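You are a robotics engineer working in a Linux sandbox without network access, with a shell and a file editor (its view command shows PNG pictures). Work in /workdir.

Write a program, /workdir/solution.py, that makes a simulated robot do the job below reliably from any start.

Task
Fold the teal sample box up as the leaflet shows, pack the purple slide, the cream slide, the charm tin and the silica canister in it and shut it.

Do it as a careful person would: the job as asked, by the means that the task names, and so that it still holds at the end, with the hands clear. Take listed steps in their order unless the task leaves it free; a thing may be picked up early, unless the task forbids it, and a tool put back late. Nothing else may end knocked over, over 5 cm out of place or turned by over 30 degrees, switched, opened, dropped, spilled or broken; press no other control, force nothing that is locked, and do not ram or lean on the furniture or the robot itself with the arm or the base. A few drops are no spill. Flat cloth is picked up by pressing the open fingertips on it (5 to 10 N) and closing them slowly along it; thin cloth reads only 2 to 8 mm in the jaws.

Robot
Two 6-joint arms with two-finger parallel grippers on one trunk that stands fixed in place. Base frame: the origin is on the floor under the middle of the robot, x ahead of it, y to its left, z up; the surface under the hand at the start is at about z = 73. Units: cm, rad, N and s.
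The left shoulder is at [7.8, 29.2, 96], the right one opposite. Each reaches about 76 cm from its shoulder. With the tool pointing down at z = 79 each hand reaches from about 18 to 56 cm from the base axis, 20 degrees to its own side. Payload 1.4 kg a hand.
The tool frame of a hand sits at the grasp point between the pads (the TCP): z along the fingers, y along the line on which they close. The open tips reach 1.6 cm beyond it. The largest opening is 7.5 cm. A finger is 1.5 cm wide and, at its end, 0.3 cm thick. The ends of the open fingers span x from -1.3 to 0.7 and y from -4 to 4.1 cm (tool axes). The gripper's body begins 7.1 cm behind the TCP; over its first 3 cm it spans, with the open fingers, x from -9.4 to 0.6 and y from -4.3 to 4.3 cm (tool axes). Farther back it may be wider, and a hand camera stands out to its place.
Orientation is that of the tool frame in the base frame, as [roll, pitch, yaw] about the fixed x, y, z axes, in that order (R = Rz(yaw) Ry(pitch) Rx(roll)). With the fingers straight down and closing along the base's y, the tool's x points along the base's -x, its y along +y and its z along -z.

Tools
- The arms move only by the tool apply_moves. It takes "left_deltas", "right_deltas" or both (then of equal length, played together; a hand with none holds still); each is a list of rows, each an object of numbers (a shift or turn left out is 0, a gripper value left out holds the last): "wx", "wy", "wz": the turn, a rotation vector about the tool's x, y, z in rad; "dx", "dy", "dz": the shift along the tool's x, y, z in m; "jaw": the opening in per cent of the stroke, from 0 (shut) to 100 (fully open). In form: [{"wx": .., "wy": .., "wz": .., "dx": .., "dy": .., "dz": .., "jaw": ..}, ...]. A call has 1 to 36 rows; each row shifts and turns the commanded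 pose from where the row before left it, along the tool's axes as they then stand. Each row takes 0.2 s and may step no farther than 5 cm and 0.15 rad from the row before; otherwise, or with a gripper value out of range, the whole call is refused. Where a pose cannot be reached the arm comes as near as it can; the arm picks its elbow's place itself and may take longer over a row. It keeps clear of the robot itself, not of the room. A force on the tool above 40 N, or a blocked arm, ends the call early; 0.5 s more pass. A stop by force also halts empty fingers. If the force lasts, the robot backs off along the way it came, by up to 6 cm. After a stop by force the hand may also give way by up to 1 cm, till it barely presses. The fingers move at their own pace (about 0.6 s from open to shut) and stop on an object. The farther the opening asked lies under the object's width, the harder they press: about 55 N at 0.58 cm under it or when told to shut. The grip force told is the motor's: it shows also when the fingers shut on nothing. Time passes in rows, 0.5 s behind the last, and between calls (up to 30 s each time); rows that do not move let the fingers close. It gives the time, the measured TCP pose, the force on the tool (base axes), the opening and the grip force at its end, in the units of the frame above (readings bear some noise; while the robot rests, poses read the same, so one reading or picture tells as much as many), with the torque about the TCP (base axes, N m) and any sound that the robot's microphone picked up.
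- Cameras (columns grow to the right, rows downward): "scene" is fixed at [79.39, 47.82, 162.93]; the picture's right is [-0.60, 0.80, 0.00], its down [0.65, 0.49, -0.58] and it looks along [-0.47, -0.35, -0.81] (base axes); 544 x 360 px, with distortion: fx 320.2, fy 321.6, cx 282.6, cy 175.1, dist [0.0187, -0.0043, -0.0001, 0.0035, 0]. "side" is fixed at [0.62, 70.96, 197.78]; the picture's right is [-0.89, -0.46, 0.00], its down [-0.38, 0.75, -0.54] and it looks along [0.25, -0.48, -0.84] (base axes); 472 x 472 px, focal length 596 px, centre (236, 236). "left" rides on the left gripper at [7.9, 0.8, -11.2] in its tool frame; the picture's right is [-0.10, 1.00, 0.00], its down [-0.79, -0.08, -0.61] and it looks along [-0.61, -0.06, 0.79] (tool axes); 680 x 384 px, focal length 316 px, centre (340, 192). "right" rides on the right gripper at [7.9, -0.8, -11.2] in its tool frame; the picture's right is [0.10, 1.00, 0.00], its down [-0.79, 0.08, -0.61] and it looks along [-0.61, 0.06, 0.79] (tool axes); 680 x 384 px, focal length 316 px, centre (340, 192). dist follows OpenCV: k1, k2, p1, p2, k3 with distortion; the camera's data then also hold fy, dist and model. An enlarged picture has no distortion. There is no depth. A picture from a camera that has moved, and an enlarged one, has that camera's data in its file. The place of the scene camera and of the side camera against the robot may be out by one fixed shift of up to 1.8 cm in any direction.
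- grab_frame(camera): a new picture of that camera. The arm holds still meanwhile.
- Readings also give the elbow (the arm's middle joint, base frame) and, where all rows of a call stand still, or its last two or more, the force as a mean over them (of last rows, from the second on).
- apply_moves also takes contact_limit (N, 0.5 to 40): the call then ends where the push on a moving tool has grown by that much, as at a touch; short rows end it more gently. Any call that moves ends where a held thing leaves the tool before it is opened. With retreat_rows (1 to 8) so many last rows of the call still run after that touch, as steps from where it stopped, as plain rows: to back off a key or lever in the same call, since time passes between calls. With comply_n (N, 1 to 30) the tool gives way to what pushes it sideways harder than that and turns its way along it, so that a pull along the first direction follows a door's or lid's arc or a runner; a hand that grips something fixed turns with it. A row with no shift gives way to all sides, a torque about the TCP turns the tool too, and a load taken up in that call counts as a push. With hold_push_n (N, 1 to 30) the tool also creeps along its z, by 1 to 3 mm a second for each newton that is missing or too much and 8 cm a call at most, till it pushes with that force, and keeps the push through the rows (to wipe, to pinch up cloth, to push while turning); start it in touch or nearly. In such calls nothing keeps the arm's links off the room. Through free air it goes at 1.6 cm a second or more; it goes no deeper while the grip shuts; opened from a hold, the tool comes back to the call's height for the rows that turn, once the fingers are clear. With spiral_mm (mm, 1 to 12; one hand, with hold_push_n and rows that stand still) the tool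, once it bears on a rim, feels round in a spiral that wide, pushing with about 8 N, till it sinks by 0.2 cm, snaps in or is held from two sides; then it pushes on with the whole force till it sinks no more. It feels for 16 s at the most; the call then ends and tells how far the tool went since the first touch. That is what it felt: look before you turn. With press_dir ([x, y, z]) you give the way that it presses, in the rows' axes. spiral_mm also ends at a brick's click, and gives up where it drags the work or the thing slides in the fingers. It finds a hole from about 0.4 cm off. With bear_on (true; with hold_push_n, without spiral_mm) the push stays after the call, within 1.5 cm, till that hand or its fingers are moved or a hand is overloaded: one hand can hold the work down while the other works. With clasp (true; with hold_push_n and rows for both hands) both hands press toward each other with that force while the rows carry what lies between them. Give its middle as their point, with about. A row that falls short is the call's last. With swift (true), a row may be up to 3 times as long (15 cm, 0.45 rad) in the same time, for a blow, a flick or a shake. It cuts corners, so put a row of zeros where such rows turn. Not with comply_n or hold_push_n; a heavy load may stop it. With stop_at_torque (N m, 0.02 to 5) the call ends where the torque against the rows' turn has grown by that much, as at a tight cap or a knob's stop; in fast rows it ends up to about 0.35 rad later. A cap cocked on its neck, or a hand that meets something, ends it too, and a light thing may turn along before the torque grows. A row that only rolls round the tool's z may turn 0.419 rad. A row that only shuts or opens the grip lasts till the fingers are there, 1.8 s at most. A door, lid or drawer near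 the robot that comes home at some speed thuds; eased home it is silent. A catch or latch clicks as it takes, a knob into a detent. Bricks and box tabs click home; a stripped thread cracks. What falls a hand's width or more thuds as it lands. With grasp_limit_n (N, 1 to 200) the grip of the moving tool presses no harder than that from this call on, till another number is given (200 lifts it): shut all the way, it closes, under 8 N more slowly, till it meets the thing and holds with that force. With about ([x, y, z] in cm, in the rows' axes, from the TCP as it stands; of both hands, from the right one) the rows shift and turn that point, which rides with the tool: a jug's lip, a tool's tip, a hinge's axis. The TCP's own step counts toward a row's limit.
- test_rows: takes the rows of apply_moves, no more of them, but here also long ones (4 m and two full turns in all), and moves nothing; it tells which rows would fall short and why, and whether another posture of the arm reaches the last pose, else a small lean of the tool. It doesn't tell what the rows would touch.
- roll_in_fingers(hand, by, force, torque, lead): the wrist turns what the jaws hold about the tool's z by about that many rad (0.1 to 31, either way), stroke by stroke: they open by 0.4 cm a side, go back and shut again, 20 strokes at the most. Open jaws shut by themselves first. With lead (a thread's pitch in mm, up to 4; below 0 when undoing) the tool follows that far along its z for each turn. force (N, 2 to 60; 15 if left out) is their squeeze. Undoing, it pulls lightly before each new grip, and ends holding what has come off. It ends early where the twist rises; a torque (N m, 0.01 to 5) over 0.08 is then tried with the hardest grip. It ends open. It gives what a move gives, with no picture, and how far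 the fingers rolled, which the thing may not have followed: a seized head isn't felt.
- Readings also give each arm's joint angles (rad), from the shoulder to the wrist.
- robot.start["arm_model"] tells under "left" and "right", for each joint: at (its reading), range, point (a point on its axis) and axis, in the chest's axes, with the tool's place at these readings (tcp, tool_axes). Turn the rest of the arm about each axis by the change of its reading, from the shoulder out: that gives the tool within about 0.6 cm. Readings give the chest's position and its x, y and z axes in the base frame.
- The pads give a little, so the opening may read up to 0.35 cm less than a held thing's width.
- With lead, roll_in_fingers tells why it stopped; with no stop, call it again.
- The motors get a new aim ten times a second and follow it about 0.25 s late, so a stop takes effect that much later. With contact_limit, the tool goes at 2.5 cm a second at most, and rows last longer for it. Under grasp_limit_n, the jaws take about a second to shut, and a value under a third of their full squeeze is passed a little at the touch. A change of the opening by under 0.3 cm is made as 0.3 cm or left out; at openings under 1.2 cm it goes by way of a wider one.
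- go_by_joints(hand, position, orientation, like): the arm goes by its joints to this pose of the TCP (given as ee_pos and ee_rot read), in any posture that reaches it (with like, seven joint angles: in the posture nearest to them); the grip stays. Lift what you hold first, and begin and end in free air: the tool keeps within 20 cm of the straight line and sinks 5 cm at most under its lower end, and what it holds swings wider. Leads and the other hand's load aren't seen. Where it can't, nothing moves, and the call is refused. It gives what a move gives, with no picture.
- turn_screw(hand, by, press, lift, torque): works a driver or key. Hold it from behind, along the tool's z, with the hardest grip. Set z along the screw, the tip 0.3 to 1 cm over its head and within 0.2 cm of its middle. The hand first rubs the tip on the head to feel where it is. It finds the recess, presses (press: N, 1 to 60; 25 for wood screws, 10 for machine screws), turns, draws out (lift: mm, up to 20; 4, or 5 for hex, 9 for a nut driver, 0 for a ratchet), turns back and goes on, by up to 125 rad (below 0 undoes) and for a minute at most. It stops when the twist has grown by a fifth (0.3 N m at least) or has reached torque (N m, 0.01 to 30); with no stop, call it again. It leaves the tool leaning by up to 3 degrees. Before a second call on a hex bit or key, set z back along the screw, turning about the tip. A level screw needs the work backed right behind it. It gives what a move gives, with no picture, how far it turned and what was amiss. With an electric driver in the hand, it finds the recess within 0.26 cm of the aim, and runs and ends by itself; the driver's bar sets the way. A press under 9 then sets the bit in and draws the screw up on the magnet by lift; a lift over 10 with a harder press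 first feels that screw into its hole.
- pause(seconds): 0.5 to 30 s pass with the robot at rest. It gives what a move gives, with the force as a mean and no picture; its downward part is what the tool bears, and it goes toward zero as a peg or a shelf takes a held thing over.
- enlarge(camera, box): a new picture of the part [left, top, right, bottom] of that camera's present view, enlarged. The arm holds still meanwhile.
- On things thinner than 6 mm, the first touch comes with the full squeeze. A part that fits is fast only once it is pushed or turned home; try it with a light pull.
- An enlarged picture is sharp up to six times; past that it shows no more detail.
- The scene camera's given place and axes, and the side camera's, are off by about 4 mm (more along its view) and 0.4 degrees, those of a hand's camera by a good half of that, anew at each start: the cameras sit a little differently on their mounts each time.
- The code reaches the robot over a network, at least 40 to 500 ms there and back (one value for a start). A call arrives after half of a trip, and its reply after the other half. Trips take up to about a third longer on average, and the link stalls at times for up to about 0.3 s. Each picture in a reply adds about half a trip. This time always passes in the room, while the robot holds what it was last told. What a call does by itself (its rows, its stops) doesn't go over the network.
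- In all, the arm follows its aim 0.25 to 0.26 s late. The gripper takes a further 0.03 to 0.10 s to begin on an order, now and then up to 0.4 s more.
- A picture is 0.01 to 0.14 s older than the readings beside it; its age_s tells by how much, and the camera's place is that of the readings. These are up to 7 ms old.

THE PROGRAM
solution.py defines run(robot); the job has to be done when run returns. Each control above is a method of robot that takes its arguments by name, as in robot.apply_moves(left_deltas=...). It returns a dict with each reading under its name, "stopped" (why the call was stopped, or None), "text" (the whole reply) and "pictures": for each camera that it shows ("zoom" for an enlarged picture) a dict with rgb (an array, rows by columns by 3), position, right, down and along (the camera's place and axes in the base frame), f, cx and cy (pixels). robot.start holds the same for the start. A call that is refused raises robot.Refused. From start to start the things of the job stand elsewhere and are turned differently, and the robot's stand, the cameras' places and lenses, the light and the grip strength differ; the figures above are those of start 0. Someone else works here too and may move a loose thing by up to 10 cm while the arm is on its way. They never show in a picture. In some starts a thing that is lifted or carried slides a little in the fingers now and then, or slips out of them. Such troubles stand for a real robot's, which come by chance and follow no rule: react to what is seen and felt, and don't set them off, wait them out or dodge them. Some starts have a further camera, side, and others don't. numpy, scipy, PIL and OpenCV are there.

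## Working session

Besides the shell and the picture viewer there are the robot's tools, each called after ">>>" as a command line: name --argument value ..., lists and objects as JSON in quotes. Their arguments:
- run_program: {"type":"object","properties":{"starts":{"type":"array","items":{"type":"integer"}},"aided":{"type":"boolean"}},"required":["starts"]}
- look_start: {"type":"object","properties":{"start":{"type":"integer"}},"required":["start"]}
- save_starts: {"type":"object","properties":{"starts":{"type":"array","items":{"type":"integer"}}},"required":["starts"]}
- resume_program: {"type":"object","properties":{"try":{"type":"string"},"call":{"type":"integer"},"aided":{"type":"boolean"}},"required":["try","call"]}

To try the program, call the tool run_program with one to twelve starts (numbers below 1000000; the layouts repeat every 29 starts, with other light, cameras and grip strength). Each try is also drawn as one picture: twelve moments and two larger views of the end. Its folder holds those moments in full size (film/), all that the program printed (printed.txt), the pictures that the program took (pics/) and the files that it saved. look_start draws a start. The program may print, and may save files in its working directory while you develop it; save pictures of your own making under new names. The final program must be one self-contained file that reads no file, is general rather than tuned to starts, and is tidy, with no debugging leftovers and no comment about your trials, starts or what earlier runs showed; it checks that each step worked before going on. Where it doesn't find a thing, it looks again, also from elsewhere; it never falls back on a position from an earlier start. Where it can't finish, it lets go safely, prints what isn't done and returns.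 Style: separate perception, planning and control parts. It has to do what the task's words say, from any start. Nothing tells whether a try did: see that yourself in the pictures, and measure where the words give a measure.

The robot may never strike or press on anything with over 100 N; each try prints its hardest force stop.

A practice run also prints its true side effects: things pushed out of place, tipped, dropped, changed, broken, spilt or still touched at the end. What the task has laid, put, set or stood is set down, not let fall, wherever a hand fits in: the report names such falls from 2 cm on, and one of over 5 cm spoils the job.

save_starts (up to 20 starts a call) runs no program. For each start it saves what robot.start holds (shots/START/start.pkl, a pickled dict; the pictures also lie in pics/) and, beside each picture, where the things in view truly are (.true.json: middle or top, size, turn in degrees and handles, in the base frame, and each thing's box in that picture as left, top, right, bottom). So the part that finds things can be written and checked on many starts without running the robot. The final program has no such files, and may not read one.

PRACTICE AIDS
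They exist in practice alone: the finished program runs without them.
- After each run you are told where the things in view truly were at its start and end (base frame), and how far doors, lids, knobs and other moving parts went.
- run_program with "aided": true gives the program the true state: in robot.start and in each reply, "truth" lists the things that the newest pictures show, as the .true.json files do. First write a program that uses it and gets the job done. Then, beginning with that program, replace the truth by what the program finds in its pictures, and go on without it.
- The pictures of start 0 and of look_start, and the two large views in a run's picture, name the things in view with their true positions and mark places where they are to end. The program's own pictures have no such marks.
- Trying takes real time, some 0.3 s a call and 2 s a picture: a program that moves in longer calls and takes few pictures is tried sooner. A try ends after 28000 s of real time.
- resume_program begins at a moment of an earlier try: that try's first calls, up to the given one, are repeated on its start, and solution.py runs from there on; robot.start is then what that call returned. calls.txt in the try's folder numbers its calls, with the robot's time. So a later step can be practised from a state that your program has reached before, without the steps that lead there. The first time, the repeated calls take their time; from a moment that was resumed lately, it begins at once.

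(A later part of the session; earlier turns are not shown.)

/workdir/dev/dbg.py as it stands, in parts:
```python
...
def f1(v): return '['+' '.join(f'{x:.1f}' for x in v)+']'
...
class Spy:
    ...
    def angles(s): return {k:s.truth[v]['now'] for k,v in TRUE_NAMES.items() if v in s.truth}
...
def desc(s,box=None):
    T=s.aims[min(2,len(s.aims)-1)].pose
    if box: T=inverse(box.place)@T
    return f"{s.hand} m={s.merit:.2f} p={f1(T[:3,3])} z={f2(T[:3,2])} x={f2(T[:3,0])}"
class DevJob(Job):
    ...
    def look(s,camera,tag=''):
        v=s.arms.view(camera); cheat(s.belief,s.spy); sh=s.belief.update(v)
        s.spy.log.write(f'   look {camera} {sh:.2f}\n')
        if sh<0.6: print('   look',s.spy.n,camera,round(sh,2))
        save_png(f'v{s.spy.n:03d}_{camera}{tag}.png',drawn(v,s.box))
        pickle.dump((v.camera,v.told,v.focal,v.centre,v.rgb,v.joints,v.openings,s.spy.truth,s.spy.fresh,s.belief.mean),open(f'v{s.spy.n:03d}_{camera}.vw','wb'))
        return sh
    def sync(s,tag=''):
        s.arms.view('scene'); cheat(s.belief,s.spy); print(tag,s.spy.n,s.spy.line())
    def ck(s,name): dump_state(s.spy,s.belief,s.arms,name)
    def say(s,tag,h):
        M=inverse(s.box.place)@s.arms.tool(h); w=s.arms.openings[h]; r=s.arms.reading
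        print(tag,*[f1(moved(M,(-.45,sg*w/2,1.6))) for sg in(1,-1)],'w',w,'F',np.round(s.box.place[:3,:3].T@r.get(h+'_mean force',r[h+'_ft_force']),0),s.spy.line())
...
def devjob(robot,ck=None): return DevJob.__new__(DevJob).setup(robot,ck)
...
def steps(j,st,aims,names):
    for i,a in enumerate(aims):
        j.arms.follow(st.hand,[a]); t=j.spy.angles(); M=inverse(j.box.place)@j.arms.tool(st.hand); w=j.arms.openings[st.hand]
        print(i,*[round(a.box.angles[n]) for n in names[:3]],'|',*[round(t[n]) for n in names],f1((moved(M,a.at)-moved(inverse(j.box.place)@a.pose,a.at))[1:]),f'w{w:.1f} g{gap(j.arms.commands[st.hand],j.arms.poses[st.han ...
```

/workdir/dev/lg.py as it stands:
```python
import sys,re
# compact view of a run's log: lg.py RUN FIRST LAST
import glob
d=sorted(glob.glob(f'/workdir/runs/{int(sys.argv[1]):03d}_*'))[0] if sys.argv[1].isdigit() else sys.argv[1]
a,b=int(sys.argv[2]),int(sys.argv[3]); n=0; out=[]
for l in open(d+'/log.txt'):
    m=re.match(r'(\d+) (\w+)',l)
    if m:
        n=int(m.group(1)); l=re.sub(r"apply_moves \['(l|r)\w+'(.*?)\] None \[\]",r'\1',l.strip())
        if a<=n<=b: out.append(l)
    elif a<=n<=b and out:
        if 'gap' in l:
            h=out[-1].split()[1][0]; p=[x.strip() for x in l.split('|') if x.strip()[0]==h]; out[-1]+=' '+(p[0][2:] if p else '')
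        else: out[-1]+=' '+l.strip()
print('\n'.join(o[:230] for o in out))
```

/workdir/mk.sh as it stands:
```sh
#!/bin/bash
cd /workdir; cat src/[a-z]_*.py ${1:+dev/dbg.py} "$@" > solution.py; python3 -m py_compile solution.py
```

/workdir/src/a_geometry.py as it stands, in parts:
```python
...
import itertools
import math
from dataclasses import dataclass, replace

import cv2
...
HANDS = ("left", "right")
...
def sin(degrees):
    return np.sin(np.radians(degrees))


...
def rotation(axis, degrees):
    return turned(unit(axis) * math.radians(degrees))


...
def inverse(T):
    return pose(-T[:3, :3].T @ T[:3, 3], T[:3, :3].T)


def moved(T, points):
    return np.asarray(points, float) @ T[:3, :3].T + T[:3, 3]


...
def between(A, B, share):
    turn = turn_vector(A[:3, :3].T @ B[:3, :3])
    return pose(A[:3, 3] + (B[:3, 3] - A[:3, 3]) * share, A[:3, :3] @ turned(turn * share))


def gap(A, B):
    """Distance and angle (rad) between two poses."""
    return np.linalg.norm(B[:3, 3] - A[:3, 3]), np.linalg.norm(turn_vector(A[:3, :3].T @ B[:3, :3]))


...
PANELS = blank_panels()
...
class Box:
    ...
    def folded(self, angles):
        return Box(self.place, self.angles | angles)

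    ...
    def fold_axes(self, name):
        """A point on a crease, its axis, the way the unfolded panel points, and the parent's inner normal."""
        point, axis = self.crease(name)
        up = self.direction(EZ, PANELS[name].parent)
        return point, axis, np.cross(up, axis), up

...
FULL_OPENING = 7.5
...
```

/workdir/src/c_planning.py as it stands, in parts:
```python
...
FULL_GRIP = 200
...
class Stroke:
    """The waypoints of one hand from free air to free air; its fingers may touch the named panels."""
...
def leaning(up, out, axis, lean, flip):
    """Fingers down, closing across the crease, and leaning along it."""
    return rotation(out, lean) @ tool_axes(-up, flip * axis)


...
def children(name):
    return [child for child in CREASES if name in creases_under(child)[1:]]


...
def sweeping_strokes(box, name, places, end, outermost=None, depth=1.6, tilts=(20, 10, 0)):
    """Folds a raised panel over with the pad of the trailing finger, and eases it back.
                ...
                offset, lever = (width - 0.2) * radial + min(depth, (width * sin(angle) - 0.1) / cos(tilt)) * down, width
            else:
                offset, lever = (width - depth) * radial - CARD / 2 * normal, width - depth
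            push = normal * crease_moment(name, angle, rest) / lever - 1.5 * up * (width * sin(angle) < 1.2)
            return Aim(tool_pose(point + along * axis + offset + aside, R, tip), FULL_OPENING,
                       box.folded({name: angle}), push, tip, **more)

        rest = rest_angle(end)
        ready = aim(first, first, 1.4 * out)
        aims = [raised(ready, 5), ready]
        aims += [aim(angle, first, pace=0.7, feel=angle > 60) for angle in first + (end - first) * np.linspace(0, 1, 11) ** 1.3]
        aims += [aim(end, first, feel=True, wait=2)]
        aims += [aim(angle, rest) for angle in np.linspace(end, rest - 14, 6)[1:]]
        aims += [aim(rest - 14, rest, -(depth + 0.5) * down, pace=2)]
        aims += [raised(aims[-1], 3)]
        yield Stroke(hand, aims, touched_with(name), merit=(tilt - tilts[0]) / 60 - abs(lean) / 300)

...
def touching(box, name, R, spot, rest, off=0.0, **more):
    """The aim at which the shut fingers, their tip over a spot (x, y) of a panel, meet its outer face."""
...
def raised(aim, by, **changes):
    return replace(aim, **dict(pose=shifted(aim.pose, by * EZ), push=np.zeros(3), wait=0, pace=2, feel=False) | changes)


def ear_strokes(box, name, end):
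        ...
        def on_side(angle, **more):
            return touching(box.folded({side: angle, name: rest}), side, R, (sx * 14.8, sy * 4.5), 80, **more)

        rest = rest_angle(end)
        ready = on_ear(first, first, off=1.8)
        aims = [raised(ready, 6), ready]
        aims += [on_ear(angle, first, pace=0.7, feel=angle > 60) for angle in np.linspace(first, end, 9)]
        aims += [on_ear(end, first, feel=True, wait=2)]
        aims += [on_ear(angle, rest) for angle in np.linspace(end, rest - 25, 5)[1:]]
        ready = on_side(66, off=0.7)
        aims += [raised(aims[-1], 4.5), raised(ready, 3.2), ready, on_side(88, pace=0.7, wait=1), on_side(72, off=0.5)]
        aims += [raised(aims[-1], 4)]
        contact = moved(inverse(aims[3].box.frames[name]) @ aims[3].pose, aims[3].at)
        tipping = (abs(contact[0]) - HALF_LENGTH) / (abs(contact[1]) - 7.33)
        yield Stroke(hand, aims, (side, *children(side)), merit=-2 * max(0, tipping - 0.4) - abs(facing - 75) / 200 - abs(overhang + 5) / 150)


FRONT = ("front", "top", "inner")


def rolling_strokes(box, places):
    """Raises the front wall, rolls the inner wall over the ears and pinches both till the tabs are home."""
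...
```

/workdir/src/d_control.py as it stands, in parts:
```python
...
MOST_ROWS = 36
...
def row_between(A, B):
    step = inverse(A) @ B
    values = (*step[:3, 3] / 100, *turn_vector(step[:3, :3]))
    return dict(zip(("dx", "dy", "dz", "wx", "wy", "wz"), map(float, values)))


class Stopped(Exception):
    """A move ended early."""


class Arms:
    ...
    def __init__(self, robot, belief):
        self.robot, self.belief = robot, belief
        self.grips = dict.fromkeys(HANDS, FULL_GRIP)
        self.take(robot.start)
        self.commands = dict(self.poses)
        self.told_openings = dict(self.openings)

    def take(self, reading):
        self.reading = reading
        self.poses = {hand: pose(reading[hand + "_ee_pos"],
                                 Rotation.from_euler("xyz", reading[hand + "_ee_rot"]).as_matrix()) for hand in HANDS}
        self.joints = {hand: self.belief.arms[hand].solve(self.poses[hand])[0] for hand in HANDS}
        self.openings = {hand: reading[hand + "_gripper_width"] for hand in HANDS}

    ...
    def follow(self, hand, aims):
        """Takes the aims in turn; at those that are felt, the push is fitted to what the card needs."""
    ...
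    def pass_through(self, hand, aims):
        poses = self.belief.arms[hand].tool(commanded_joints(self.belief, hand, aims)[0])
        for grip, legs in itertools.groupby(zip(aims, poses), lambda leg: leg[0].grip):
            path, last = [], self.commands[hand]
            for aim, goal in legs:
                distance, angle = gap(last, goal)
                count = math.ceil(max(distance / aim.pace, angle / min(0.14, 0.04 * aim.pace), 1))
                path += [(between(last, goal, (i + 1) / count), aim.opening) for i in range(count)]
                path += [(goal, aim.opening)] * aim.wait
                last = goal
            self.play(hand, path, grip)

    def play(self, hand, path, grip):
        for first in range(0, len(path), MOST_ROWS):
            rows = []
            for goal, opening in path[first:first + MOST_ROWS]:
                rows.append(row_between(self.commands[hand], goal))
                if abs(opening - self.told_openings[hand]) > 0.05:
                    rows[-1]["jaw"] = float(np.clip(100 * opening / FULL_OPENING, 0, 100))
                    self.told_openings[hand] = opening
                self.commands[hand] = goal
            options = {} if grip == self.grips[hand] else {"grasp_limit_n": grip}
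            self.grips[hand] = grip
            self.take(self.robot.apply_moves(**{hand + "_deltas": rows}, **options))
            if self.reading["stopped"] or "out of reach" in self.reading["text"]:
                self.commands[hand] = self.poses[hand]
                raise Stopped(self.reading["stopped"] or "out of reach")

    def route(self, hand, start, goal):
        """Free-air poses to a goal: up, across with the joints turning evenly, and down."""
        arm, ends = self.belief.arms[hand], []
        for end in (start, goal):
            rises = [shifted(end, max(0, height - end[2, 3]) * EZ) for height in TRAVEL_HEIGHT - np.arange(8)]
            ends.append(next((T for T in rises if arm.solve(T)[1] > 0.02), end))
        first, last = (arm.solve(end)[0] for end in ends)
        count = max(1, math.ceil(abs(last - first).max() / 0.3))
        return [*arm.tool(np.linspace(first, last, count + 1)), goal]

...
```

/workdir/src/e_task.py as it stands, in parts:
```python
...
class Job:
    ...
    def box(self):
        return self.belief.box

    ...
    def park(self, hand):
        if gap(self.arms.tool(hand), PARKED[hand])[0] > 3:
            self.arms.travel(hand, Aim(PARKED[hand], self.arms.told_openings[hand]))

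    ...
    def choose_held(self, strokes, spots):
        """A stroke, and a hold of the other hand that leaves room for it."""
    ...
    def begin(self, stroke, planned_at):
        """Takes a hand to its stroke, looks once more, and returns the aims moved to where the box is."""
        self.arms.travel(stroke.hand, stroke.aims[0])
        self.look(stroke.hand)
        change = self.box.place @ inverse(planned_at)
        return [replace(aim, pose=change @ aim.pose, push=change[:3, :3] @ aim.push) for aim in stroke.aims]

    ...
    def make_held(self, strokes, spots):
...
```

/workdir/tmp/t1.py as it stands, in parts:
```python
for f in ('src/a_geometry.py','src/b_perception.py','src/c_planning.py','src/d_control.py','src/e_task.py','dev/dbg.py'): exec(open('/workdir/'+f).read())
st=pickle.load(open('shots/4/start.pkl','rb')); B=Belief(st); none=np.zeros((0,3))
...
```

```bash
cd /workdir && python3 dev/lg.py 40 209 235 | cut -c1-200 | sed -e 's/s+=.*be-=[0-9?]*//' 
```

```text
210 test []
211 l [41.1 5.8 -178.0]  gap 0.3 1d F[0.2 -0.2 1.6] w7.17 look left 0.96
213 l [41.1 5.8 -178.0]  gap 5.7 10d F[1.5 -0.5 19.2] w7.17
214 l [41.1 5.9 -178.0] top=13 inner=13  gap 4.2 5d F[-1.6 1.8 21.4] w6.5
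215 l [41.1 5.9 -178.0] top=1  gap 4.3 7d F[-0.3 -0.6 13.9] w7.18
216 l [41.1 6.0 -179.0] top=25 inner=15  gap 3.5 5d F[0.0 0.5 15.8] w6.26
217 l [41.1 6.0 -179.0] top=25 inner=15  gap 3.5 5d F[0.3 0.5 15.5] w6.26
218 l [41.0 6.0 -178.0] top=8 inner=-2  gap 0.4 1d F[0.4 -2.2 -1.0] w7.25 look left 0.98
221 l [41.0 6.0 -178.0] top=8 inner=-2  gap 0.4 1d F[-0.5 -0.4 -1.1] w7.25
222 test []
223 r [41.0 6.0 -178.0] top=8 inner=-2?  gap 0.2 1d F[-0.4 -0.0 0.9] w5.98 look right 0.89
225 r [41.0 6.0 -178.0] top=8 inner=-2?  gap 9.2 15d F[-1.0 -1.5 19.7] w5.98
226 l [41.0 6.0 -178.0] top=8 inner=-2  gap 0.1 1d F[-0.0 -0.1 0.6] w7.25 look left 0.72
228 l [41.0 6.0 -178.0] top=8 inner=-2  gap 0.5 1d F[5.5 1.2 -2.3] w7.5 feel push 1.5 lag -0.58 give 0.46
229 l [41.0 6.0 -178.0] top=8 inner=-2  gap 0.3 1d F[2.4 0.8 -0.7] w7.5 feel push 0.6 lag -0.31 give 0.39
230 l [41.0 6.0 -178.0] top=8 inner=-2?  gap 0.4 1d F[1.8 0.4 -0.9] w7.5 feel push 1.0 lag -0.31 give 0.30
231 l [41.0 6.0 -178.0] top=8 inner=-2?  gap 0.3 1d F[1.3 0.2 -1.0] w7.5 feel push 0.7 lag -0.25 give 0.30
232 l [41.0 6.0 -178.0] top=8 inner=-2  gap 0.5 1d F[-0.3 0.7 -1.2] w7.5
233 l [41.0 6.0 -178.0] top=8 inner=-2?  gap 0.2 1d F[1.4 -0.0 0.2] w7.5
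234 r [41.0 6.0 -178.0] top=8 inner=-2?  gap 0.6 1d F[0.2 0.2 -1.4] w5.98
```

View /workdir/runs/040_start4/film.png

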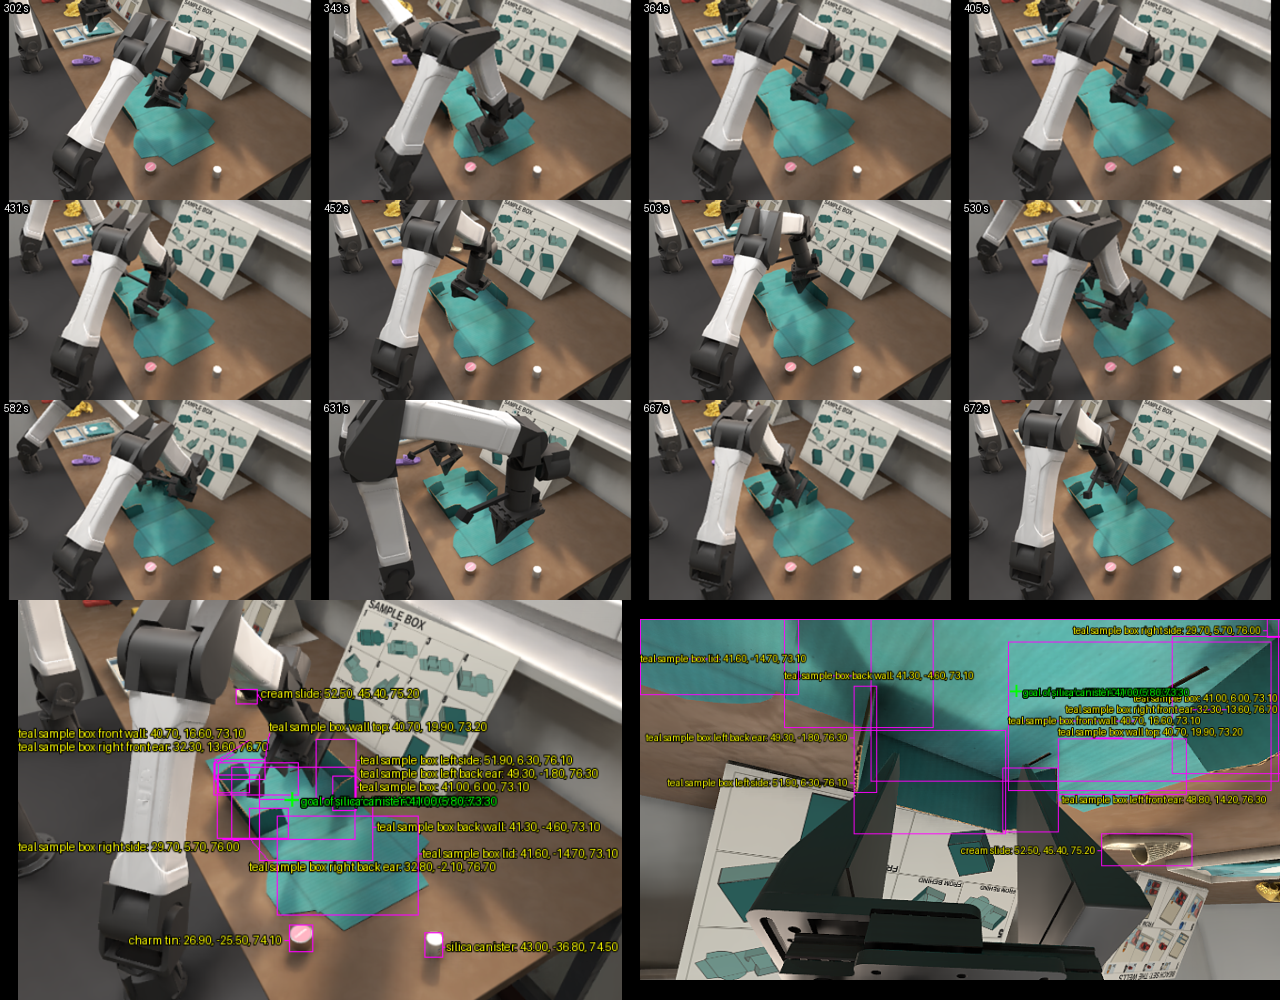

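```bash
cd /workdir && cat > dev/y1.py <<'EOF'
SP2=[(x,y) for x in(-4,0,4) for y in(5,11,17)]
def run(robot):
    j=devjob(robot,'/workdir/runs/040_start4/ck_inner.pkl')
    place=j.box.place
    st,ho=j.choose_held(sweeping_strokes(j.box,'front',(-1,0,1),92,'inner',4.2,(55,50,45)),SP2); print(desc(st,j.box),'|',desc(ho,j.box))
    j.arms.follow(ho.hand,j.begin(ho,place))
    aims=j.begin(st,place)
    for i,a in enumerate(aims[:5]):
        j.arms.follow(st.hand,[a]); print(f1(moved(inverse(j.box.place)@a.pose,a.at)),f1(a.push),end=' '); j.say(str(i),st.hand)
        if i in(1,2): j.look(st.hand)
EOF
./mk.sh dev/y1.py
```

```text
(no output)
```

>>> resume_program --try "040_start4" --call 220 --aided true

```text
start 4: the program ran to its end; ended at 657 s after 14 calls; force stops 0; side effects: sample box is still touched; sample box back is still touched; picture: runs/041_start4/film.png
truly, at the start (base frame, cm): teal sample box middle [41.2, 5.8, 73.1], turned -179.0 degrees; purple slide middle [29.1, 44.7, 75.2], turned -108.0 degrees; teal sample box inside top [41.2, 5.6, 73.3], turned -179.0 degrees; cream slide middle [52.5, 45.4, 75.2], turned 34.0 degrees; charm tin middle [26.9, -25.5, 74.1], turned 13.0 degrees; silica canister middle [43.0, -36.8, 74.5], turned 57.0 degrees; teal sample box inner wall middle [41.0, 22.9, 73.1], turned to -0.0 degrees (shut 90.0, open 0.0); teal sample box right front ear middle [27.5, 15.8, 73.1], turned to -0.0 degrees (shut 90.0, open 0.0); teal sample box wall top middle [41.0, 19.7, 73.1], turned to -0.0 degrees (shut 90.0, open 0.0); teal sample box front wall middle [41.1, 16.4, 73.1], turned to -0.0 degrees (shut 90.0, open 0.0); teal sample box right side middle [27.6, 5.6, 73.1], turned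 to 0.0 degrees (shut 90.0, open 0.0); teal sample box right back ear middle [27.8, -4.7, 73.1], turned to 0.0 degrees (shut 90.0, open 0.0); teal sample box right lid wing middle [29.1, -15.5, 73.1], turned to 0.0 degrees (shut 90.0, open 0.0); teal sample box left front ear middle [54.7, 16.2, 73.1], turned to -0.0 degrees (shut 90.0, open 0.0); teal sample box back wall middle [41.4, -4.8, 73.1], turned to -0.0 degrees (shut 90.0, open 0.0); teal sample box lid middle [41.5, -14.9, 73.1], turned to -0.0 degrees (shut 90.0, open 0.0)
truly, at the end (base frame, cm): teal sample box middle [41.0, 6.0, 73.1], turned -178.0 degrees; purple slide middle [29.1, 44.7, 75.2], turned -108.0 degrees; teal sample box inside top [41.0, 5.8, 73.3], turned -178.0 degrees; cream slide middle [52.5, 45.4, 75.2], turned 34.0 degrees; charm tin middle [26.9, -25.5, 74.1], turned 13.0 degrees; silica canister middle [43.0, -36.8, 74.5], turned 57.0 degrees; teal sample box wall top middle [40.6, 19.9, 73.2], turned to 7.0 degrees (shut 90.0, open 0.0); teal sample box inner wall middle [40.5, 23.1, 73.5], turned to -1.7 degrees (shut 90.0, open 0.0); teal sample box back wall middle [41.3, -4.7, 73.1], turned to 0.1 degrees (shut 90.0, open 0.0); teal sample box front wall middle [40.7, 16.6, 73.1], turned to -0.0 degrees (shut 90.0, open 0.0); teal sample box right back ear middle [32.7, -2.1, 76.7], turned to 79.8 degrees (shut 90.0, open 0.0); teal sample box left back ear middle [49.2, -1.9, 76.3], turned to 75.9 degrees (shut 90.0, open 0.0); teal sample box right front ear middle [32.3, 13.5, 76.7], turned to 80.0 degrees (shut 90.0, open 0.0); teal sample box left front ear middle [48.8, 14.1, 76.3], turned to 77.6 degrees (shut 90.0, open 0.0); teal sample box right side middle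 [29.7, 5.6, 76.0], turned to 77.1 degrees (shut 90.0, open 0.0); teal sample box left side middle [51.9, 6.3, 76.1], turned to 86.1 degrees (shut 90.0, open 0.0)
truly, parts that move: teal sample box inner wall turns from 90 (shut) to 0 (open) degrees: -0 at the start, -4.1 to 14.9 on the way, -1.7 at the end; teal sample box right front ear turns from 90 (shut) to 0 (open) degrees: -0 at the start, -16.4 to 149.7 on the way, 80 at the end; teal sample box wall top turns from 90 (shut) to 0 (open) degrees: -0 at the start, -0 to 25.2 on the way, 7 at the end; teal sample box front wall turns from 90 (shut) to 0 (open) degrees: -0 at the start, -0.1 to 0.1 on the way, -0 at the end; teal sample box right side turns from 90 (shut) to 0 (open) degrees: 0 at the start, 0 to 88.4 on the way, 77.1 at the end; teal sample box right back ear turns from 90 (shut) to 0 (open) degrees: 0 at the start, -16.6 to 148 on the way, 79.8 at the end; teal sample box right lid wing turns from 90 (shut) to 0 (open) degrees: 0 at the start, 0 to 0.2 on the way, 0.1 at the end; teal sample box left front ear turns from 90 (shut) to 0 (open) degrees: -0 at the start, -5.8 to 144.4 on the way, 77.6 at the end
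left m=0.00 p=[0.7 -17.8 4.2] z=[-0.00 0.82 -0.57] x=[1.00 0.00 -0.00] | right m=-0.00 p=[0.5 5.3 1.8] z=[-0.44 -0.23 -0.87] x=[0.76 0.41 -0.50]
[1.0 -20.0 5.2] [0.0 0.0 0.0] 0 [0.4 -19.9 5.1] [0.4 -15.7 11.1] w 7.25 F [ 1.  1. -0.] [41.0 6.0 -178.0] top=8 inner=-2 s+=77 s-=86 fe+=80 fe-=78 be+=80 be-=76
[1.0 -20.0 0.2] [0.0 0.0 -1.5] 1 [0.3 -20.1 0.3] [0.4 -15.7 6.3] w 7.49 F [-0.  0.  4.] [41.0 6.0 -178.0] top=4 inner=-4 s+=77 s-=86 fe+=80 fe-=78 be+=80 be-=76
[1.0 -18.6 0.2] [0.0 0.0 -1.5] 2 [0.1 -19.5 0.3] [0.1 -15.1 6.4] w 7.49 F [-0. -4.  3.] [41.0 6.0 -178.0] top=4 inner=-4 s+=77 s-=86 fe+=80 fe-=78 be+=80 be-=76
[1.0 -17.2 0.2] [0.0 -0.0 0.3] 3 [0.2 -17.7 0.5] [0.1 -13.3 6.6] w 7.5 F [-1. -2.  1.] [41.0 6.0 -178.0] top=4 inner=-4 s+=77 s-=86 fe+=80 fe-=78 be+=80 be-=76
[1.0 -15.8 0.7] [0.0 -0.2 0.7] 4 [0.4 -15.8 0.8] [0.3 -11.6 6.9] w 7.5 F [-2. -2.  0.] [41.0 6.0 -178.0] top=7 inner=-2 s+=77 s-=86 fe+=80 fe-=78 be+=80 be-=76
```

```bash
cd /workdir && python3 - <<'EOF'
import re
p='src/c_planning.py'; s=open(p).read()
s=s.replace("ready = aim(first, first, 1.4 * out)","ready = aim(first, first, (1.4 + 1.6 * sin(tilt)) * out)")
s=s.replace("on_side(88, pace=0.7, wait=1), on_side(72, off=0.5)]","on_side(100, pace=0.7, wait=1), on_side(72, off=0.5, pace=0.5)]")
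s=s.replace('''FRONT = ("front", "top", "inner")
''','''def righting_strokes(box, side):
    """Stands a side wall up that leans outward."""
    point, axis, out, up = box.fold_axes(side)
    for hand, along, lean, flip in itertools.product(HANDS, (-3, 0, 3), (-20, 0, 20), (1, -1)):
        R = rotation(axis, -20) @ leaning(up, out, axis, lean, flip)

        def aim(angle, **more):
            return touching(box.folded({side: angle}), side, R, (np.sign(PANELS[side].hinge[0]) * 14.8, along), 80, **more)

        ready = aim(box.angles[side] - 5, off=1)
        aims = [raised(ready, 4), ready, aim(90, pace=0.7), aim(101, pace=0.7, wait=1), aim(75, off=0.5, pace=0.5)]
        yield Stroke(hand, aims + [raised(aims[-1], 4)], (side, *children(side)), merit=-abs(lean) / 100)


FRONT = ("front", "top", "inner")
''')
open(p,'w').write(s)
EOF
cat > dev/y1.py <<'EOF'
SPOTS=[(x,y) for x in(-4,0,4) for y in(-11,-5,5,11,17)]
SP2=[(x,y) for x in(-4,0,4) for y in(5,11,17)]
def run(robot):
    j=devjob(robot,'/workdir/runs/040_start4/ck_inner.pkl')
    N=(*FRONT,'side+','side-','front ear+','front ear-')
    for n in('side+','side-'):
        j.make_held(righting_strokes(j.box,n),SPOTS); j.sync()
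    st,ho=j.make_held(sweeping_strokes(j.box,'front',(-1,0,1),92,'inner',4.2,(55,50,45)),SP2)
    j.sync(); j.ck('front')
    place=j.box.place
    st,ho=j.choose_held(rolling_strokes(j.box,(-1,0,1)),SP2); print(desc(st,j.box),'|',desc(ho,j.box))
    j.arms.follow(ho.hand,j.begin(ho,place))
    steps(j,st,j.begin(st,place),N)
    j.look(st.hand); j.sync()
EOF
./mk.sh dev/y1.py
```

```text
(no output)
```

>>> resume_program --try "040_start4" --call 220 --aided true

```text
start 4: the program crashed; ended at 669 s after 12 calls; force stops 0; side effects: none; picture: runs/042_start4/film.png
truly, at the start (base frame, cm): teal sample box middle [41.2, 5.8, 73.1], turned -179.0 degrees; purple slide middle [29.1, 44.7, 75.2], turned -108.0 degrees; teal sample box inside top [41.2, 5.6, 73.3], turned -179.0 degrees; cream slide middle [52.5, 45.4, 75.2], turned 34.0 degrees; charm tin middle [26.9, -25.5, 74.1], turned 13.0 degrees; silica canister middle [43.0, -36.8, 74.5], turned 57.0 degrees; teal sample box inner wall middle [41.0, 22.9, 73.1], turned to -0.0 degrees (shut 90.0, open 0.0); teal sample box right front ear middle [27.5, 15.8, 73.1], turned to -0.0 degrees (shut 90.0, open 0.0); teal sample box wall top middle [41.0, 19.7, 73.1], turned to -0.0 degrees (shut 90.0, open 0.0); teal sample box front wall middle [41.1, 16.4, 73.1], turned to -0.0 degrees (shut 90.0, open 0.0); teal sample box right side middle [27.6, 5.6, 73.1], turned to 0.0 degrees (shut 90.0, open 0.0); teal sample box right back ear middle [27.8, -4.7, 73.1], turned to 0.0 degrees (shut 90.0, open 0.0); teal sample box right lid wing middle [29.1, -15.5, 73.1], turned to 0.0 degrees (shut 90.0, open 0.0); teal sample box left front ear middle [54.7, 16.2, 73.1], turned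 to -0.0 degrees (shut 90.0, open 0.0); teal sample box back wall middle [41.4, -4.8, 73.1], turned to -0.0 degrees (shut 90.0, open 0.0); teal sample box lid middle [41.5, -14.9, 73.1], turned to -0.0 degrees (shut 90.0, open 0.0)
truly, at the end (base frame, cm): teal sample box middle [41.0, 5.9, 73.1], turned -178.0 degrees; purple slide middle [29.1, 44.7, 75.2], turned -108.0 degrees; teal sample box inside top [41.0, 5.8, 73.3], turned -178.0 degrees; cream slide middle [52.5, 45.4, 75.2], turned 34.0 degrees; charm tin middle [26.9, -25.5, 74.1], turned 13.0 degrees; silica canister middle [43.0, -36.8, 74.5], turned 57.0 degrees; teal sample box inner wall middle [40.6, 23.0, 73.6], turned to -1.5 degrees (shut 90.0, open 0.0); teal sample box lid flap middle [41.9, -24.4, 73.2], turned to 0.0 degrees (shut 90.0, open 0.0); teal sample box wall top middle [40.6, 19.8, 73.2], turned to 8.5 degrees (shut 90.0, open 0.0); teal sample box right front ear middle [33.0, 13.5, 76.1], turned to 80.0 degrees (shut 90.0, open 0.0); teal sample box right lid wing middle [29.2, -15.5, 73.2], turned to 0.1 degrees (shut 90.0, open 0.0); teal sample box front wall middle [40.7, 16.6, 73.1], turned to -0.0 degrees (shut 90.0, open 0.0); teal sample box lid middle [41.6, -14.8, 73.1], turned to -0.0 degrees (shut 90.0, open 0.0); teal sample box left front ear middle [48.8, 14.1, 76.3], turned to 77.6 degrees (shut 90.0, open 0.0); teal sample box right side middle [30.3, 5.6, 76.1], turned to 89.2 degrees (shut 90.0, open 0.0); teal sample box right back ear middle [33.5, -2.1, 76.1], turned to 79.8 degrees (shut 90.0, open 0.0)
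truly, parts that move: teal sample box inner wall turns from 90 (shut) to 0 (open) degrees: -0 at the start, -1.6 to -0 on the way, -1.5 at the end; teal sample box right front ear turns from 90 (shut) to 0 (open) degrees: -0 at the start, -0 to 80 on the way, 80 at the end; teal sample box wall top turns from 90 (shut) to 0 (open) degrees: -0 at the start, -0 to 8.5 on the way, 8.5 at the end; teal sample box front wall turns from 90 (shut) to 0 (open) degrees: -0 at the start, -0.1 to -0 on the way, -0 at the end; teal sample box right side turns from 90 (shut) to 0 (open) degrees: 0 at the start, 0 to 89.2 on the way, 89.2 at the end; teal sample box right back ear turns from 90 (shut) to 0 (open) degrees: 0 at the start, 0 to 79.8 on the way, 79.8 at the end; teal sample box right lid wing turns from 90 (shut) to 0 (open) degrees: 0 at the start, 0 to 0.1 on the way, 0.1 at the end; teal sample box left front ear turns from 90 (shut) to 0 (open) degrees: -0 at the start, -0 to 77.6 on the way, 77.6 at the end
 231 [41.0 5.9 -178.0] top=8 inner=-2 s+=89 s-=86 fe+=80 fe-=78 be+=80 be-=76
Traceback (most recent call last):
  File "solution.py", line 1322, in run
    j.make_held(righting_strokes(j.box,n),SPOTS); j.sync()
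    ~~~~~~~~~~~^^^^^^^^^^^^^^^^^^^^^^^^^^^^^^^^^
  File "solution.py", line 1203, in make_held
    stroke, hold = self.choose_held(strokes, spots)
                   ~~~~~~~~~~~~~~~~^^^^^^^^^^^^^^^^
  File "solution.py", line 1186, in choose_held
    raise Unfinished("no way to reach with both hands")
<run_path>.Unfinished: no way to reach with both hands
```

```bash
cd /workdir && sed -i "s/for n in('side+','side-'):/for n in('side+',):/" dev/y1.py && ./mk.sh dev/y1.py
```

```text
(no output)
```

>>> resume_program --try "040_start4" --call 220 --aided true

```text
start 4: the program ran to its end; ended at 751 s after 56 calls; force stops 0; side effects: sample box inner is still touched; sample box back is still touched; picture: runs/043_start4/film.png
truly, at the start (base frame, cm): teal sample box middle [41.2, 5.8, 73.1], turned -179.0 degrees; purple slide middle [29.1, 44.7, 75.2], turned -108.0 degrees; teal sample box inside top [41.2, 5.6, 73.3], turned -179.0 degrees; cream slide middle [52.5, 45.4, 75.2], turned 34.0 degrees; charm tin middle [26.9, -25.5, 74.1], turned 13.0 degrees; silica canister middle [43.0, -36.8, 74.5], turned 57.0 degrees; teal sample box inner wall middle [41.0, 22.9, 73.1], turned to -0.0 degrees (shut 90.0, open 0.0); teal sample box right front ear middle [27.5, 15.8, 73.1], turned to -0.0 degrees (shut 90.0, open 0.0); teal sample box wall top middle [41.0, 19.7, 73.1], turned to -0.0 degrees (shut 90.0, open 0.0); teal sample box front wall middle [41.1, 16.4, 73.1], turned to -0.0 degrees (shut 90.0, open 0.0); teal sample box right side middle [27.6, 5.6, 73.1], turned to 0.0 degrees (shut 90.0, open 0.0); teal sample box right back ear middle [27.8, -4.7, 73.1], turned to 0.0 degrees (shut 90.0, open 0.0); teal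 sample box right lid wing middle [29.1, -15.5, 73.1], turned to 0.0 degrees (shut 90.0, open 0.0); teal sample box left front ear middle [54.7, 16.2, 73.1], turned to -0.0 degrees (shut 90.0, open 0.0); teal sample box back wall middle [41.4, -4.8, 73.1], turned to -0.0 degrees (shut 90.0, open 0.0); teal sample box lid middle [41.5, -14.9, 73.1], turned to -0.0 degrees (shut 90.0, open 0.0)
truly, at the end (base frame, cm): teal sample box middle [41.1, 6.0, 73.1], turned -178.0 degrees; purple slide middle [29.1, 44.7, 75.2], turned -108.0 degrees; teal sample box inside top [41.1, 5.8, 73.3], turned -178.0 degrees; cream slide middle [52.5, 45.4, 75.2], turned 34.0 degrees; charm tin middle [26.9, -25.5, 74.1], turned 13.0 degrees; silica canister middle [43.0, -36.8, 74.5], turned 57.0 degrees; teal sample box back wall middle [41.4, -4.7, 73.1], turned to 0.1 degrees (shut 90.0, open 0.0); teal sample box inner wall middle [40.9, 11.9, 80.9], turned to 7.1 degrees (shut 90.0, open 0.0); teal sample box wall top middle [40.8, 14.6, 79.1], turned to 62.5 degrees (shut 90.0, open 0.0); teal sample box front wall middle [40.8, 14.2, 76.1], turned to 77.7 degrees (shut 90.0, open 0.0); teal sample box right back ear middle [33.0, -2.1, 76.6], turned to 79.7 degrees (shut 90.0, open 0.0); teal sample box left back ear middle [49.7, -1.8, 76.6], turned to 75.8 degrees (shut 90.0, open 0.0); teal sample box lid middle [41.6, -14.8, 73.1], turned to -0.0 degrees (shut 90.0, open 0.0); teal sample box left front ear middle [49.2, 13.7, 76.6], turned to 86.6 degrees (shut 90.0, open 0.0); teal sample box right side middle [29.9, 5.6, 76.1], turned to 80.0 degrees (shut 90.0, open 0.0); teal sample box left side middle [52.3, 6.3, 76.1], turned to 79.4 degrees (shut 90.0, open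 0.0)
truly, parts that move: teal sample box inner wall turns from 90 (shut) to 0 (open) degrees: -0 at the start, -1.6 to 13.9 on the way, 7.1 at the end; teal sample box right front ear turns from 90 (shut) to 0 (open) degrees: -0 at the start, -0 to 136.8 on the way, 86.8 at the end; teal sample box wall top turns from 90 (shut) to 0 (open) degrees: -0 at the start, -0 to 66.7 on the way, 62.5 at the end; teal sample box front wall turns from 90 (shut) to 0 (open) degrees: -0 at the start, -0.1 to 96.8 on the way, 77.7 at the end; teal sample box right side turns from 90 (shut) to 0 (open) degrees: 0 at the start, 0 to 89.2 on the way, 80 at the end; teal sample box right back ear turns from 90 (shut) to 0 (open) degrees: 0 at the start, 0 to 79.8 on the way, 79.7 at the end; teal sample box right lid wing turns from 90 (shut) to 0 (open) degrees: 0 at the start, 0 to 0.1 on the way, 0.1 at the end; teal sample box left front ear turns from 90 (shut) to 0 (open) degrees: -0 at the start, -0 to 130.1 on the way, 86.6 at the end
 231 [41.0 5.9 -178.0] top=8 inner=-2 s+=89 s-=86 fe+=80 fe-=78 be+=80 be-=76
 246 [41.1 6.0 -178.0] front=45 top=11 inner=1? s+=83 s-=80 fe+=80 fe-=78 be+=80 be-=76
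CK front call 246
left m=0.00 p=[-0.3 -15.9 9.0] z=[-0.00 0.67 -0.74] x=[1.00 -0.00 -0.00] | right m=0.00 p=[0.3 10.3 2.1] z=[0.12 -0.23 -0.97] x=[0.45 -0.85 0.26]
0 45 11 1 | 45 11 1 83 80 80 78 [-0.0 0.1] w0.0 g0.1
1 45 11 1 | 45 11 1 83 80 80 78 [0.1 0.1] w0.0 g0.1
2 45 11 1 | 45 11 1 83 80 80 78 [-0.0 -0.4] w0.0 g0.4
3 57 13 3 | 57 11 1 82 80 83 81 [-0.0 -0.5] w0.0 g0.6
4 69 14 4 | 71 12 1 82 80 86 84 [-0.1 -0.3] w0.0 g0.5
5 81 16 6 | 83 12 2 82 80 88 88 [-0.1 -0.3] w0.0 g0.5
6 93 17 7 | 91 19 6 81 80 96 94 [-0.4 -0.2] w0.0 g0.7
7 93 22 12 | 93 24 9 81 78 111 105 [-0.4 -0.2] w0.0 g1.1
8 93 38 13 | 95 32 11 81 78 127 114 [-1.0 -0.1] w2.0 g1.4
9 93 54 13 | 96 47 12 81 76 135 121 [-1.4 -0.3] w4.9 g1.7
10 93 70 13 | 97 55 12 81 76 137 124 [-1.1 0.7] w6.2 g2.4
11 93 85 13 | 97 56 12 81 76 133 125 [-1.0 1.7] w4.9 g2.8
12 93 92 20 | 97 57 13 81 77 131 126 [-0.7 2.6] w4.5 g3.4
13 93 92 32 | 97 58 14 81 77 129 127 [-0.3 3.2] w4.2 g3.8
14 93 92 44 | 97 59 14 81 78 129 128 [0.3 3.9] w3.5 g4.3
15 93 92 56 | 96 60 14 81 78 130 129 [0.9 4.3] w2.9 g4.6
16 93 92 68 | 96 60 14 81 78 130 129 [1.6 4.6] w2.1 g4.7
17 93 91 80 | 96 61 14 81 78 131 130 [2.3 4.8] w1.4 g4.8
18 91 90 89 | 96 64 13 81 79 130 130 [3.1 4.8] w0.0 g5.3
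19 91 90 89 | 95 67 12 81 80 130 130 [3.7 4.8] w2.5 g6.1
20 91 90 89 | 78 64 7 80 80 87 87 [0.7 0.0] w2.5 g1.0
 276 [41.1 6.0 -178.0] front=78 top=62 inner=7 s+=80 s-=79 fe+=87? fe-=87 be+=80 be-=76
```

```bash
cd /workdir && python3 - <<'EOF'
p='src/c_planning.py'; s=open(p).read()
s=s.replace('''    for hand, along, lean, flip in itertools.product(HANDS, (-3, 0, 3), (-20, 0, 20), (1, -1)):
        R = rotation(axis, -20) @ leaning(up, out, axis, lean, flip)
''','''    for hand, along, tilt, lean, flip in itertools.product(HANDS, (-3, 0, 3), (20, 10, 0), (-25, 0, 25), (1, -1)):
        R = rotation(axis, -tilt) @ leaning(up, out, axis, lean, flip)
''')
s=s.replace("(side, *children(side)), merit=-abs(lean) / 100)","(side, *children(side)),\n                     merit=tilt / 100 - abs(lean) / 200)")
open(p,'w').write(s)
EOF
cat > dev/y1.py <<'EOF'
SPOTS=[(x,y) for x in(-4,0,4) for y in(0,5,11,17)]
SP2=[(x,y) for x in(-4,0,4) for y in(5,11,17)]
def run(robot):
    j=devjob(robot,'/workdir/runs/043_start4/ck_front.pkl')
    N=(*FRONT,'side+','side-','front ear+','front ear-')
    for n in('side+','side-'):
        st,ho=j.make_held(righting_strokes(j.box,n),SPOTS); j.sync()
    j.ck('right')
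    place=j.box.place
    st,ho=j.choose_held(rolling_strokes(j.box,(-1,0,1)),SP2); print(desc(st,j.box),'|',desc(ho,j.box))
    j.arms.follow(ho.hand,j.begin(ho,place))
    steps(j,st,j.begin(st,place),N)
    j.look(st.hand); j.sync()
EOF
./mk.sh dev/y1.py
```

```text
(no output)
```

>>> resume_program --try "043_start4" --call 246 --aided true

```text
start 4: the program crashed; ended at 812 s after 47 calls; force stops 0; side effects: sample box front is still touched; sample box inner is still touched; sample box back is still touched; picture: runs/044_start4/film.png
truly, at the start (base frame, cm): teal sample box middle [41.2, 5.8, 73.1], turned -179.0 degrees; purple slide middle [29.1, 44.7, 75.2], turned -108.0 degrees; teal sample box inside top [41.2, 5.6, 73.3], turned -179.0 degrees; cream slide middle [52.5, 45.4, 75.2], turned 34.0 degrees; charm tin middle [26.9, -25.5, 74.1], turned 13.0 degrees; silica canister middle [43.0, -36.8, 74.5], turned 57.0 degrees; teal sample box inner wall middle [41.0, 22.9, 73.1], turned to -0.0 degrees (shut 90.0, open 0.0); teal sample box right front ear middle [27.5, 15.8, 73.1], turned to -0.0 degrees (shut 90.0, open 0.0); teal sample box wall top middle [41.0, 19.7, 73.1], turned to -0.0 degrees (shut 90.0, open 0.0); teal sample box front wall middle [41.1, 16.4, 73.1], turned to -0.0 degrees (shut 90.0, open 0.0); teal sample box right side middle [27.6, 5.6, 73.1], turned to 0.0 degrees (shut 90.0, open 0.0); teal sample box right back ear middle [27.8, -4.7, 73.1], turned to 0.0 degrees (shut 90.0, open 0.0); teal sample box right lid wing middle [29.1, -15.5, 73.1], turned to 0.0 degrees (shut 90.0, open 0.0); teal sample box left front ear middle [54.7, 16.2, 73.1], turned to -0.0 degrees (shut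 90.0, open 0.0); teal sample box back wall middle [41.4, -4.8, 73.1], turned to -0.0 degrees (shut 90.0, open 0.0); teal sample box lid middle [41.5, -14.9, 73.1], turned to -0.0 degrees (shut 90.0, open 0.0)
truly, at the end (base frame, cm): teal sample box middle [41.1, 6.1, 73.2], turned -178.0 degrees; purple slide middle [29.1, 44.7, 75.2], turned -108.0 degrees; teal sample box inside top [41.1, 5.9, 73.3], turned -178.0 degrees; cream slide middle [52.5, 45.4, 75.2], turned 34.0 degrees; charm tin middle [26.9, -25.5, 74.1], turned 13.0 degrees; silica canister middle [43.0, -36.8, 74.5], turned 57.0 degrees; teal sample box wall top middle [40.9, 13.4, 79.2], turned to 80.2 degrees (shut 90.0, open 0.0); teal sample box back wall middle [41.4, -4.5, 73.1], turned to 0.3 degrees (shut 90.0, open 0.0); teal sample box inner wall middle [40.9, 12.4, 76.4], turned to 85.8 degrees (shut 90.0, open 0.0); teal sample box front wall middle [40.9, 13.7, 76.2], turned to 90.3 degrees (shut 90.0, open 0.0); teal sample box right back ear middle [33.5, -2.0, 76.2], turned to 79.7 degrees (shut 90.0, open 0.0); teal sample box left front ear middle [48.7, 13.5, 76.2], turned to 91.6 degrees (shut 90.0, open 0.0); teal sample box left back ear middle [49.2, -1.7, 76.2], turned to 75.8 degrees (shut 90.0, open 0.0); teal sample box lid middle [41.6, -14.6, 73.2], turned to -0.0 degrees (shut 90.0, open 0.0); teal sample box left side middle [51.8, 6.4, 76.2], turned to 88.6 degrees (shut 90.0, open 0.0); teal sample box right side middle [30.4, 5.8, 76.2], turned to 88.6 degrees (shut 90.0, open 0.0)
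truly, parts that move: teal sample box inner wall turns from 90 (shut) to 0 (open) degrees: -0 at the start, -1.6 to 85.8 on the way, 85.8 at the end; teal sample box right front ear turns from 90 (shut) to 0 (open) degrees: -0 at the start, -0 to 104.9 on the way, 91.6 at the end; teal sample box wall top turns from 90 (shut) to 0 (open) degrees: -0 at the start, -0 to 80.2 on the way, 80.2 at the end; teal sample box front wall turns from 90 (shut) to 0 (open) degrees: -0 at the start, -0.1 to 91 on the way, 90.3 at the end; teal sample box right side turns from 90 (shut) to 0 (open) degrees: 0 at the start, 0 to 89.2 on the way, 88.6 at the end; teal sample box right back ear turns from 90 (shut) to 0 (open) degrees: 0 at the start, 0 to 79.8 on the way, 79.7 at the end; teal sample box right lid wing turns from 90 (shut) to 0 (open) degrees: 0 at the start, 0 to 0.1 on the way, 0.1 at the end; teal sample box left front ear turns from 90 (shut) to 0 (open) degrees: -0 at the start, -0 to 98.9 on the way, 91.6 at the end
 257 [41.1 6.0 -178.0] front=44? top=11? inner=1? s+=89 s-=80 fe+=85 fe-=78 be+=80 be-=76
 268 [41.1 6.0 -178.0] front=43 top=11 inner=1? s+=88 s-=86 fe+=85 fe-=82 be+=80 be-=76
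CK right call 268
left m=0.00 p=[-0.3 -16.1 8.8] z=[-0.00 0.67 -0.74] x=[1.00 -0.00 -0.00] | right m=0.00 p=[0.3 10.3 2.1] z=[0.12 -0.23 -0.97] x=[0.45 -0.85 0.26]
0 43 11 1 | 43 11 1 88 86 85 82 [-0.0 0.0] w0.0 g0.0
1 43 11 1 | 43 11 1 88 86 85 82 [0.1 0.1] w0.0 g0.2
2 43 11 1 | 43 11 1 88 86 85 82 [0.0 -0.3] w0.0 g0.4
3 56 13 3 | 57 11 1 87 86 86 84 [0.1 -0.4] w0.0 g0.5
4 68 14 4 | 71 12 1 87 86 88 86 [0.1 -0.2] w0.0 g0.4
5 81 16 6 | 83 12 2 87 86 89 88 [0.0 -0.3] w0.0 g0.4
6 93 17 7 | 90 19 6 87 86 90 92 [-0.5 -0.2] w0.0 g0.8
7 93 22 12 | 91 28 11 87 83 93 92 [-0.6 -0.4] w0.0 g1.3
8 93 38 13 | 91 44 12 87 83 102 95 [-1.1 -0.4] w2.0 g1.5
9 93 54 13 | 91 61 11 87 84 105 98 [-1.1 -0.4] w4.9 g1.4
10 93 70 13 | 91 67 17 87 85 103 99 [-0.6 0.3] w6.2 g1.9
11 93 85 13 | 91 74 20 87 87 97 98 [-0.4 0.7] w4.9 g1.6
12 93 92 20 | 91 73 26 87 87 96 97 [-0.3 1.3] w4.7 g2.1
13 93 92 32 | 91 74 32 87 87 96 95 [-0.2 1.7] w4.2 g2.4
14 93 92 44 | 90 75 44 87 88 94 94 [-0.2 1.9] w3.5 g2.7
15 93 92 56 | 90 75 51 87 88 94 94 [-0.2 2.2] w3.0 g2.9
16 93 92 68 | 90 76 65 87 88 93 93 [-0.2 2.5] w2.2 g3.0
   call 293 stopped in row 1 (left hand): the held thing left the tool; the commanded pose is now the measured one []
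Traceback (most recent call last):
  File "solution.py", line 1328, in run
    steps(j,st,j.begin(st,place),N)
    ~~~~~^^^^^^^^^^^^^^^^^^^^^^^^^^
  File "solution.py", line 1315, in steps
    j.arms.follow(st.hand,[a]); t=j.spy.angles(); M=inverse(j.box.place)@j.arms.tool(st.hand); w=j.arms.openings[st.hand]
    ~~~~~~~~~~~~~^^^^^^^^^^^^^
  File "solution.py", line 1061, in follow
    self.pass_through(hand, batch)
    ~~~~~~~~~~~~~~~~~^^^^^^^^^^^^^
  File "solution.py", line 1073, in pass_through
    self.play(hand, path, grip)
    ~~~~~~~~~^^^^^^^^^^^^^^^^^^
  File "solution.py", line 1089, in play
    raise Stopped(self.reading["stopped"] or "out of reach")
<run_path>.Stopped: stopped in row 1 (left hand): the held thing left the tool; the commanded pose is now the measured one
```

```bash
cd /workdir && python3 - <<'EOF'
p='src/d_control.py'; s=open(p).read()
a=s.index("    def play(self, hand, path, grip):"); b=s.index("    def route(")
s=s[:a]+'''    def play(self, hand, path, grip):
        """Sends a path of (pose, opening) as rows. Card that slides between the fingers does not end it."""
        while path:
            path = [(T, path[0][1]) for T in steps_between(self.commands[hand], path[0][0], 4.5)] + path[1:]
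            rows = []
            for goal, opening in path[:MOST_ROWS]:
                rows.append(row_between(self.commands[hand], goal))
                if len(rows) == 1 or opening != self.told_openings[hand]:
                    rows[-1]["jaw"] = float(np.clip(100 * opening / FULL_OPENING, 0, 100))
                self.commands[hand], self.told_openings[hand] = goal, opening
            options = {} if grip == self.grips[hand] else {"grasp_limit_n": grip}
            self.grips[hand] = grip
            self.take(self.robot.apply_moves(**{hand + "_deltas": rows}, **options))
            why = self.reading["stopped"] or ("out of reach" if "out of reach" in self.reading["text"] else None)
            if not why:
                path = path[len(rows):]
                continue
            self.commands[hand] = self.poses[hand]
            row = re.search(r"row (\\d+)", why)
            if "left the tool" not in why or self.carrying[hand] or not row:
                raise Stopped(why)
            path = path[int(row.group(1)):]

'''+s[b:]
s=s.replace('''                distance, angle = gap(last, goal)
                count = math.ceil(max(distance / aim.pace, angle / min(0.14, 0.04 * aim.pace), 1))
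                path += [(between(last, goal, (i + 1) / count), aim.opening) for i in range(count)]
                path += [(goal, aim.opening)] * aim.wait
''','''                path += [(T, aim.opening) for T in steps_between(last, goal, aim.pace) + [goal] * aim.wait]
''')
s=s.replace('''class Stopped(''','''def steps_between(start, goal, pace):
    distance, angle = gap(start, goal)
    count = math.ceil(max(distance / pace, angle / min(0.145, 0.04 * pace), 1))
    return [between(start, goal, (i + 1) / count) for i in range(count)]


class Stopped(''')
s=s.replace("        self.grips = dict.fromkeys(HANDS, FULL_GRIP)\n","        self.grips = dict.fromkeys(HANDS, FULL_GRIP)\n        self.carrying = dict.fromkeys(HANDS, False)\n")
open(p,'w').write(s)
p='src/a_geometry.py'; s=open(p).read()
s=s.replace("import math\n","import math\nimport re\n"); open(p,'w').write(s)
EOF
cat > dev/y1.py <<'EOF'
SP2=[(x,y) for x in(-4,0,4) for y in(5,11,17)]
def run(robot):
    j=devjob(robot,'/workdir/runs/044_start4/ck_right.pkl')
    N=(*FRONT,'side+','side-','front ear+','front ear-')
    place=j.box.place
    st,ho=j.choose_held(rolling_strokes(j.box,(-1,0,1)),SP2)
    hs=j.begin(ho,place); j.arms.follow(ho.hand,hs)
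    aims=j.begin(st,place)
    j.arms.follow(st.hand,aims[:14])
    steps(j,st,aims[14:],N)
    j.look(st.hand); j.park(st.hand); j.arms.follow(ho.hand,hs[-2::-1]); j.sync(); j.ck('rolled')
EOF
./mk.sh dev/y1.py
```

```text
(no output)
```

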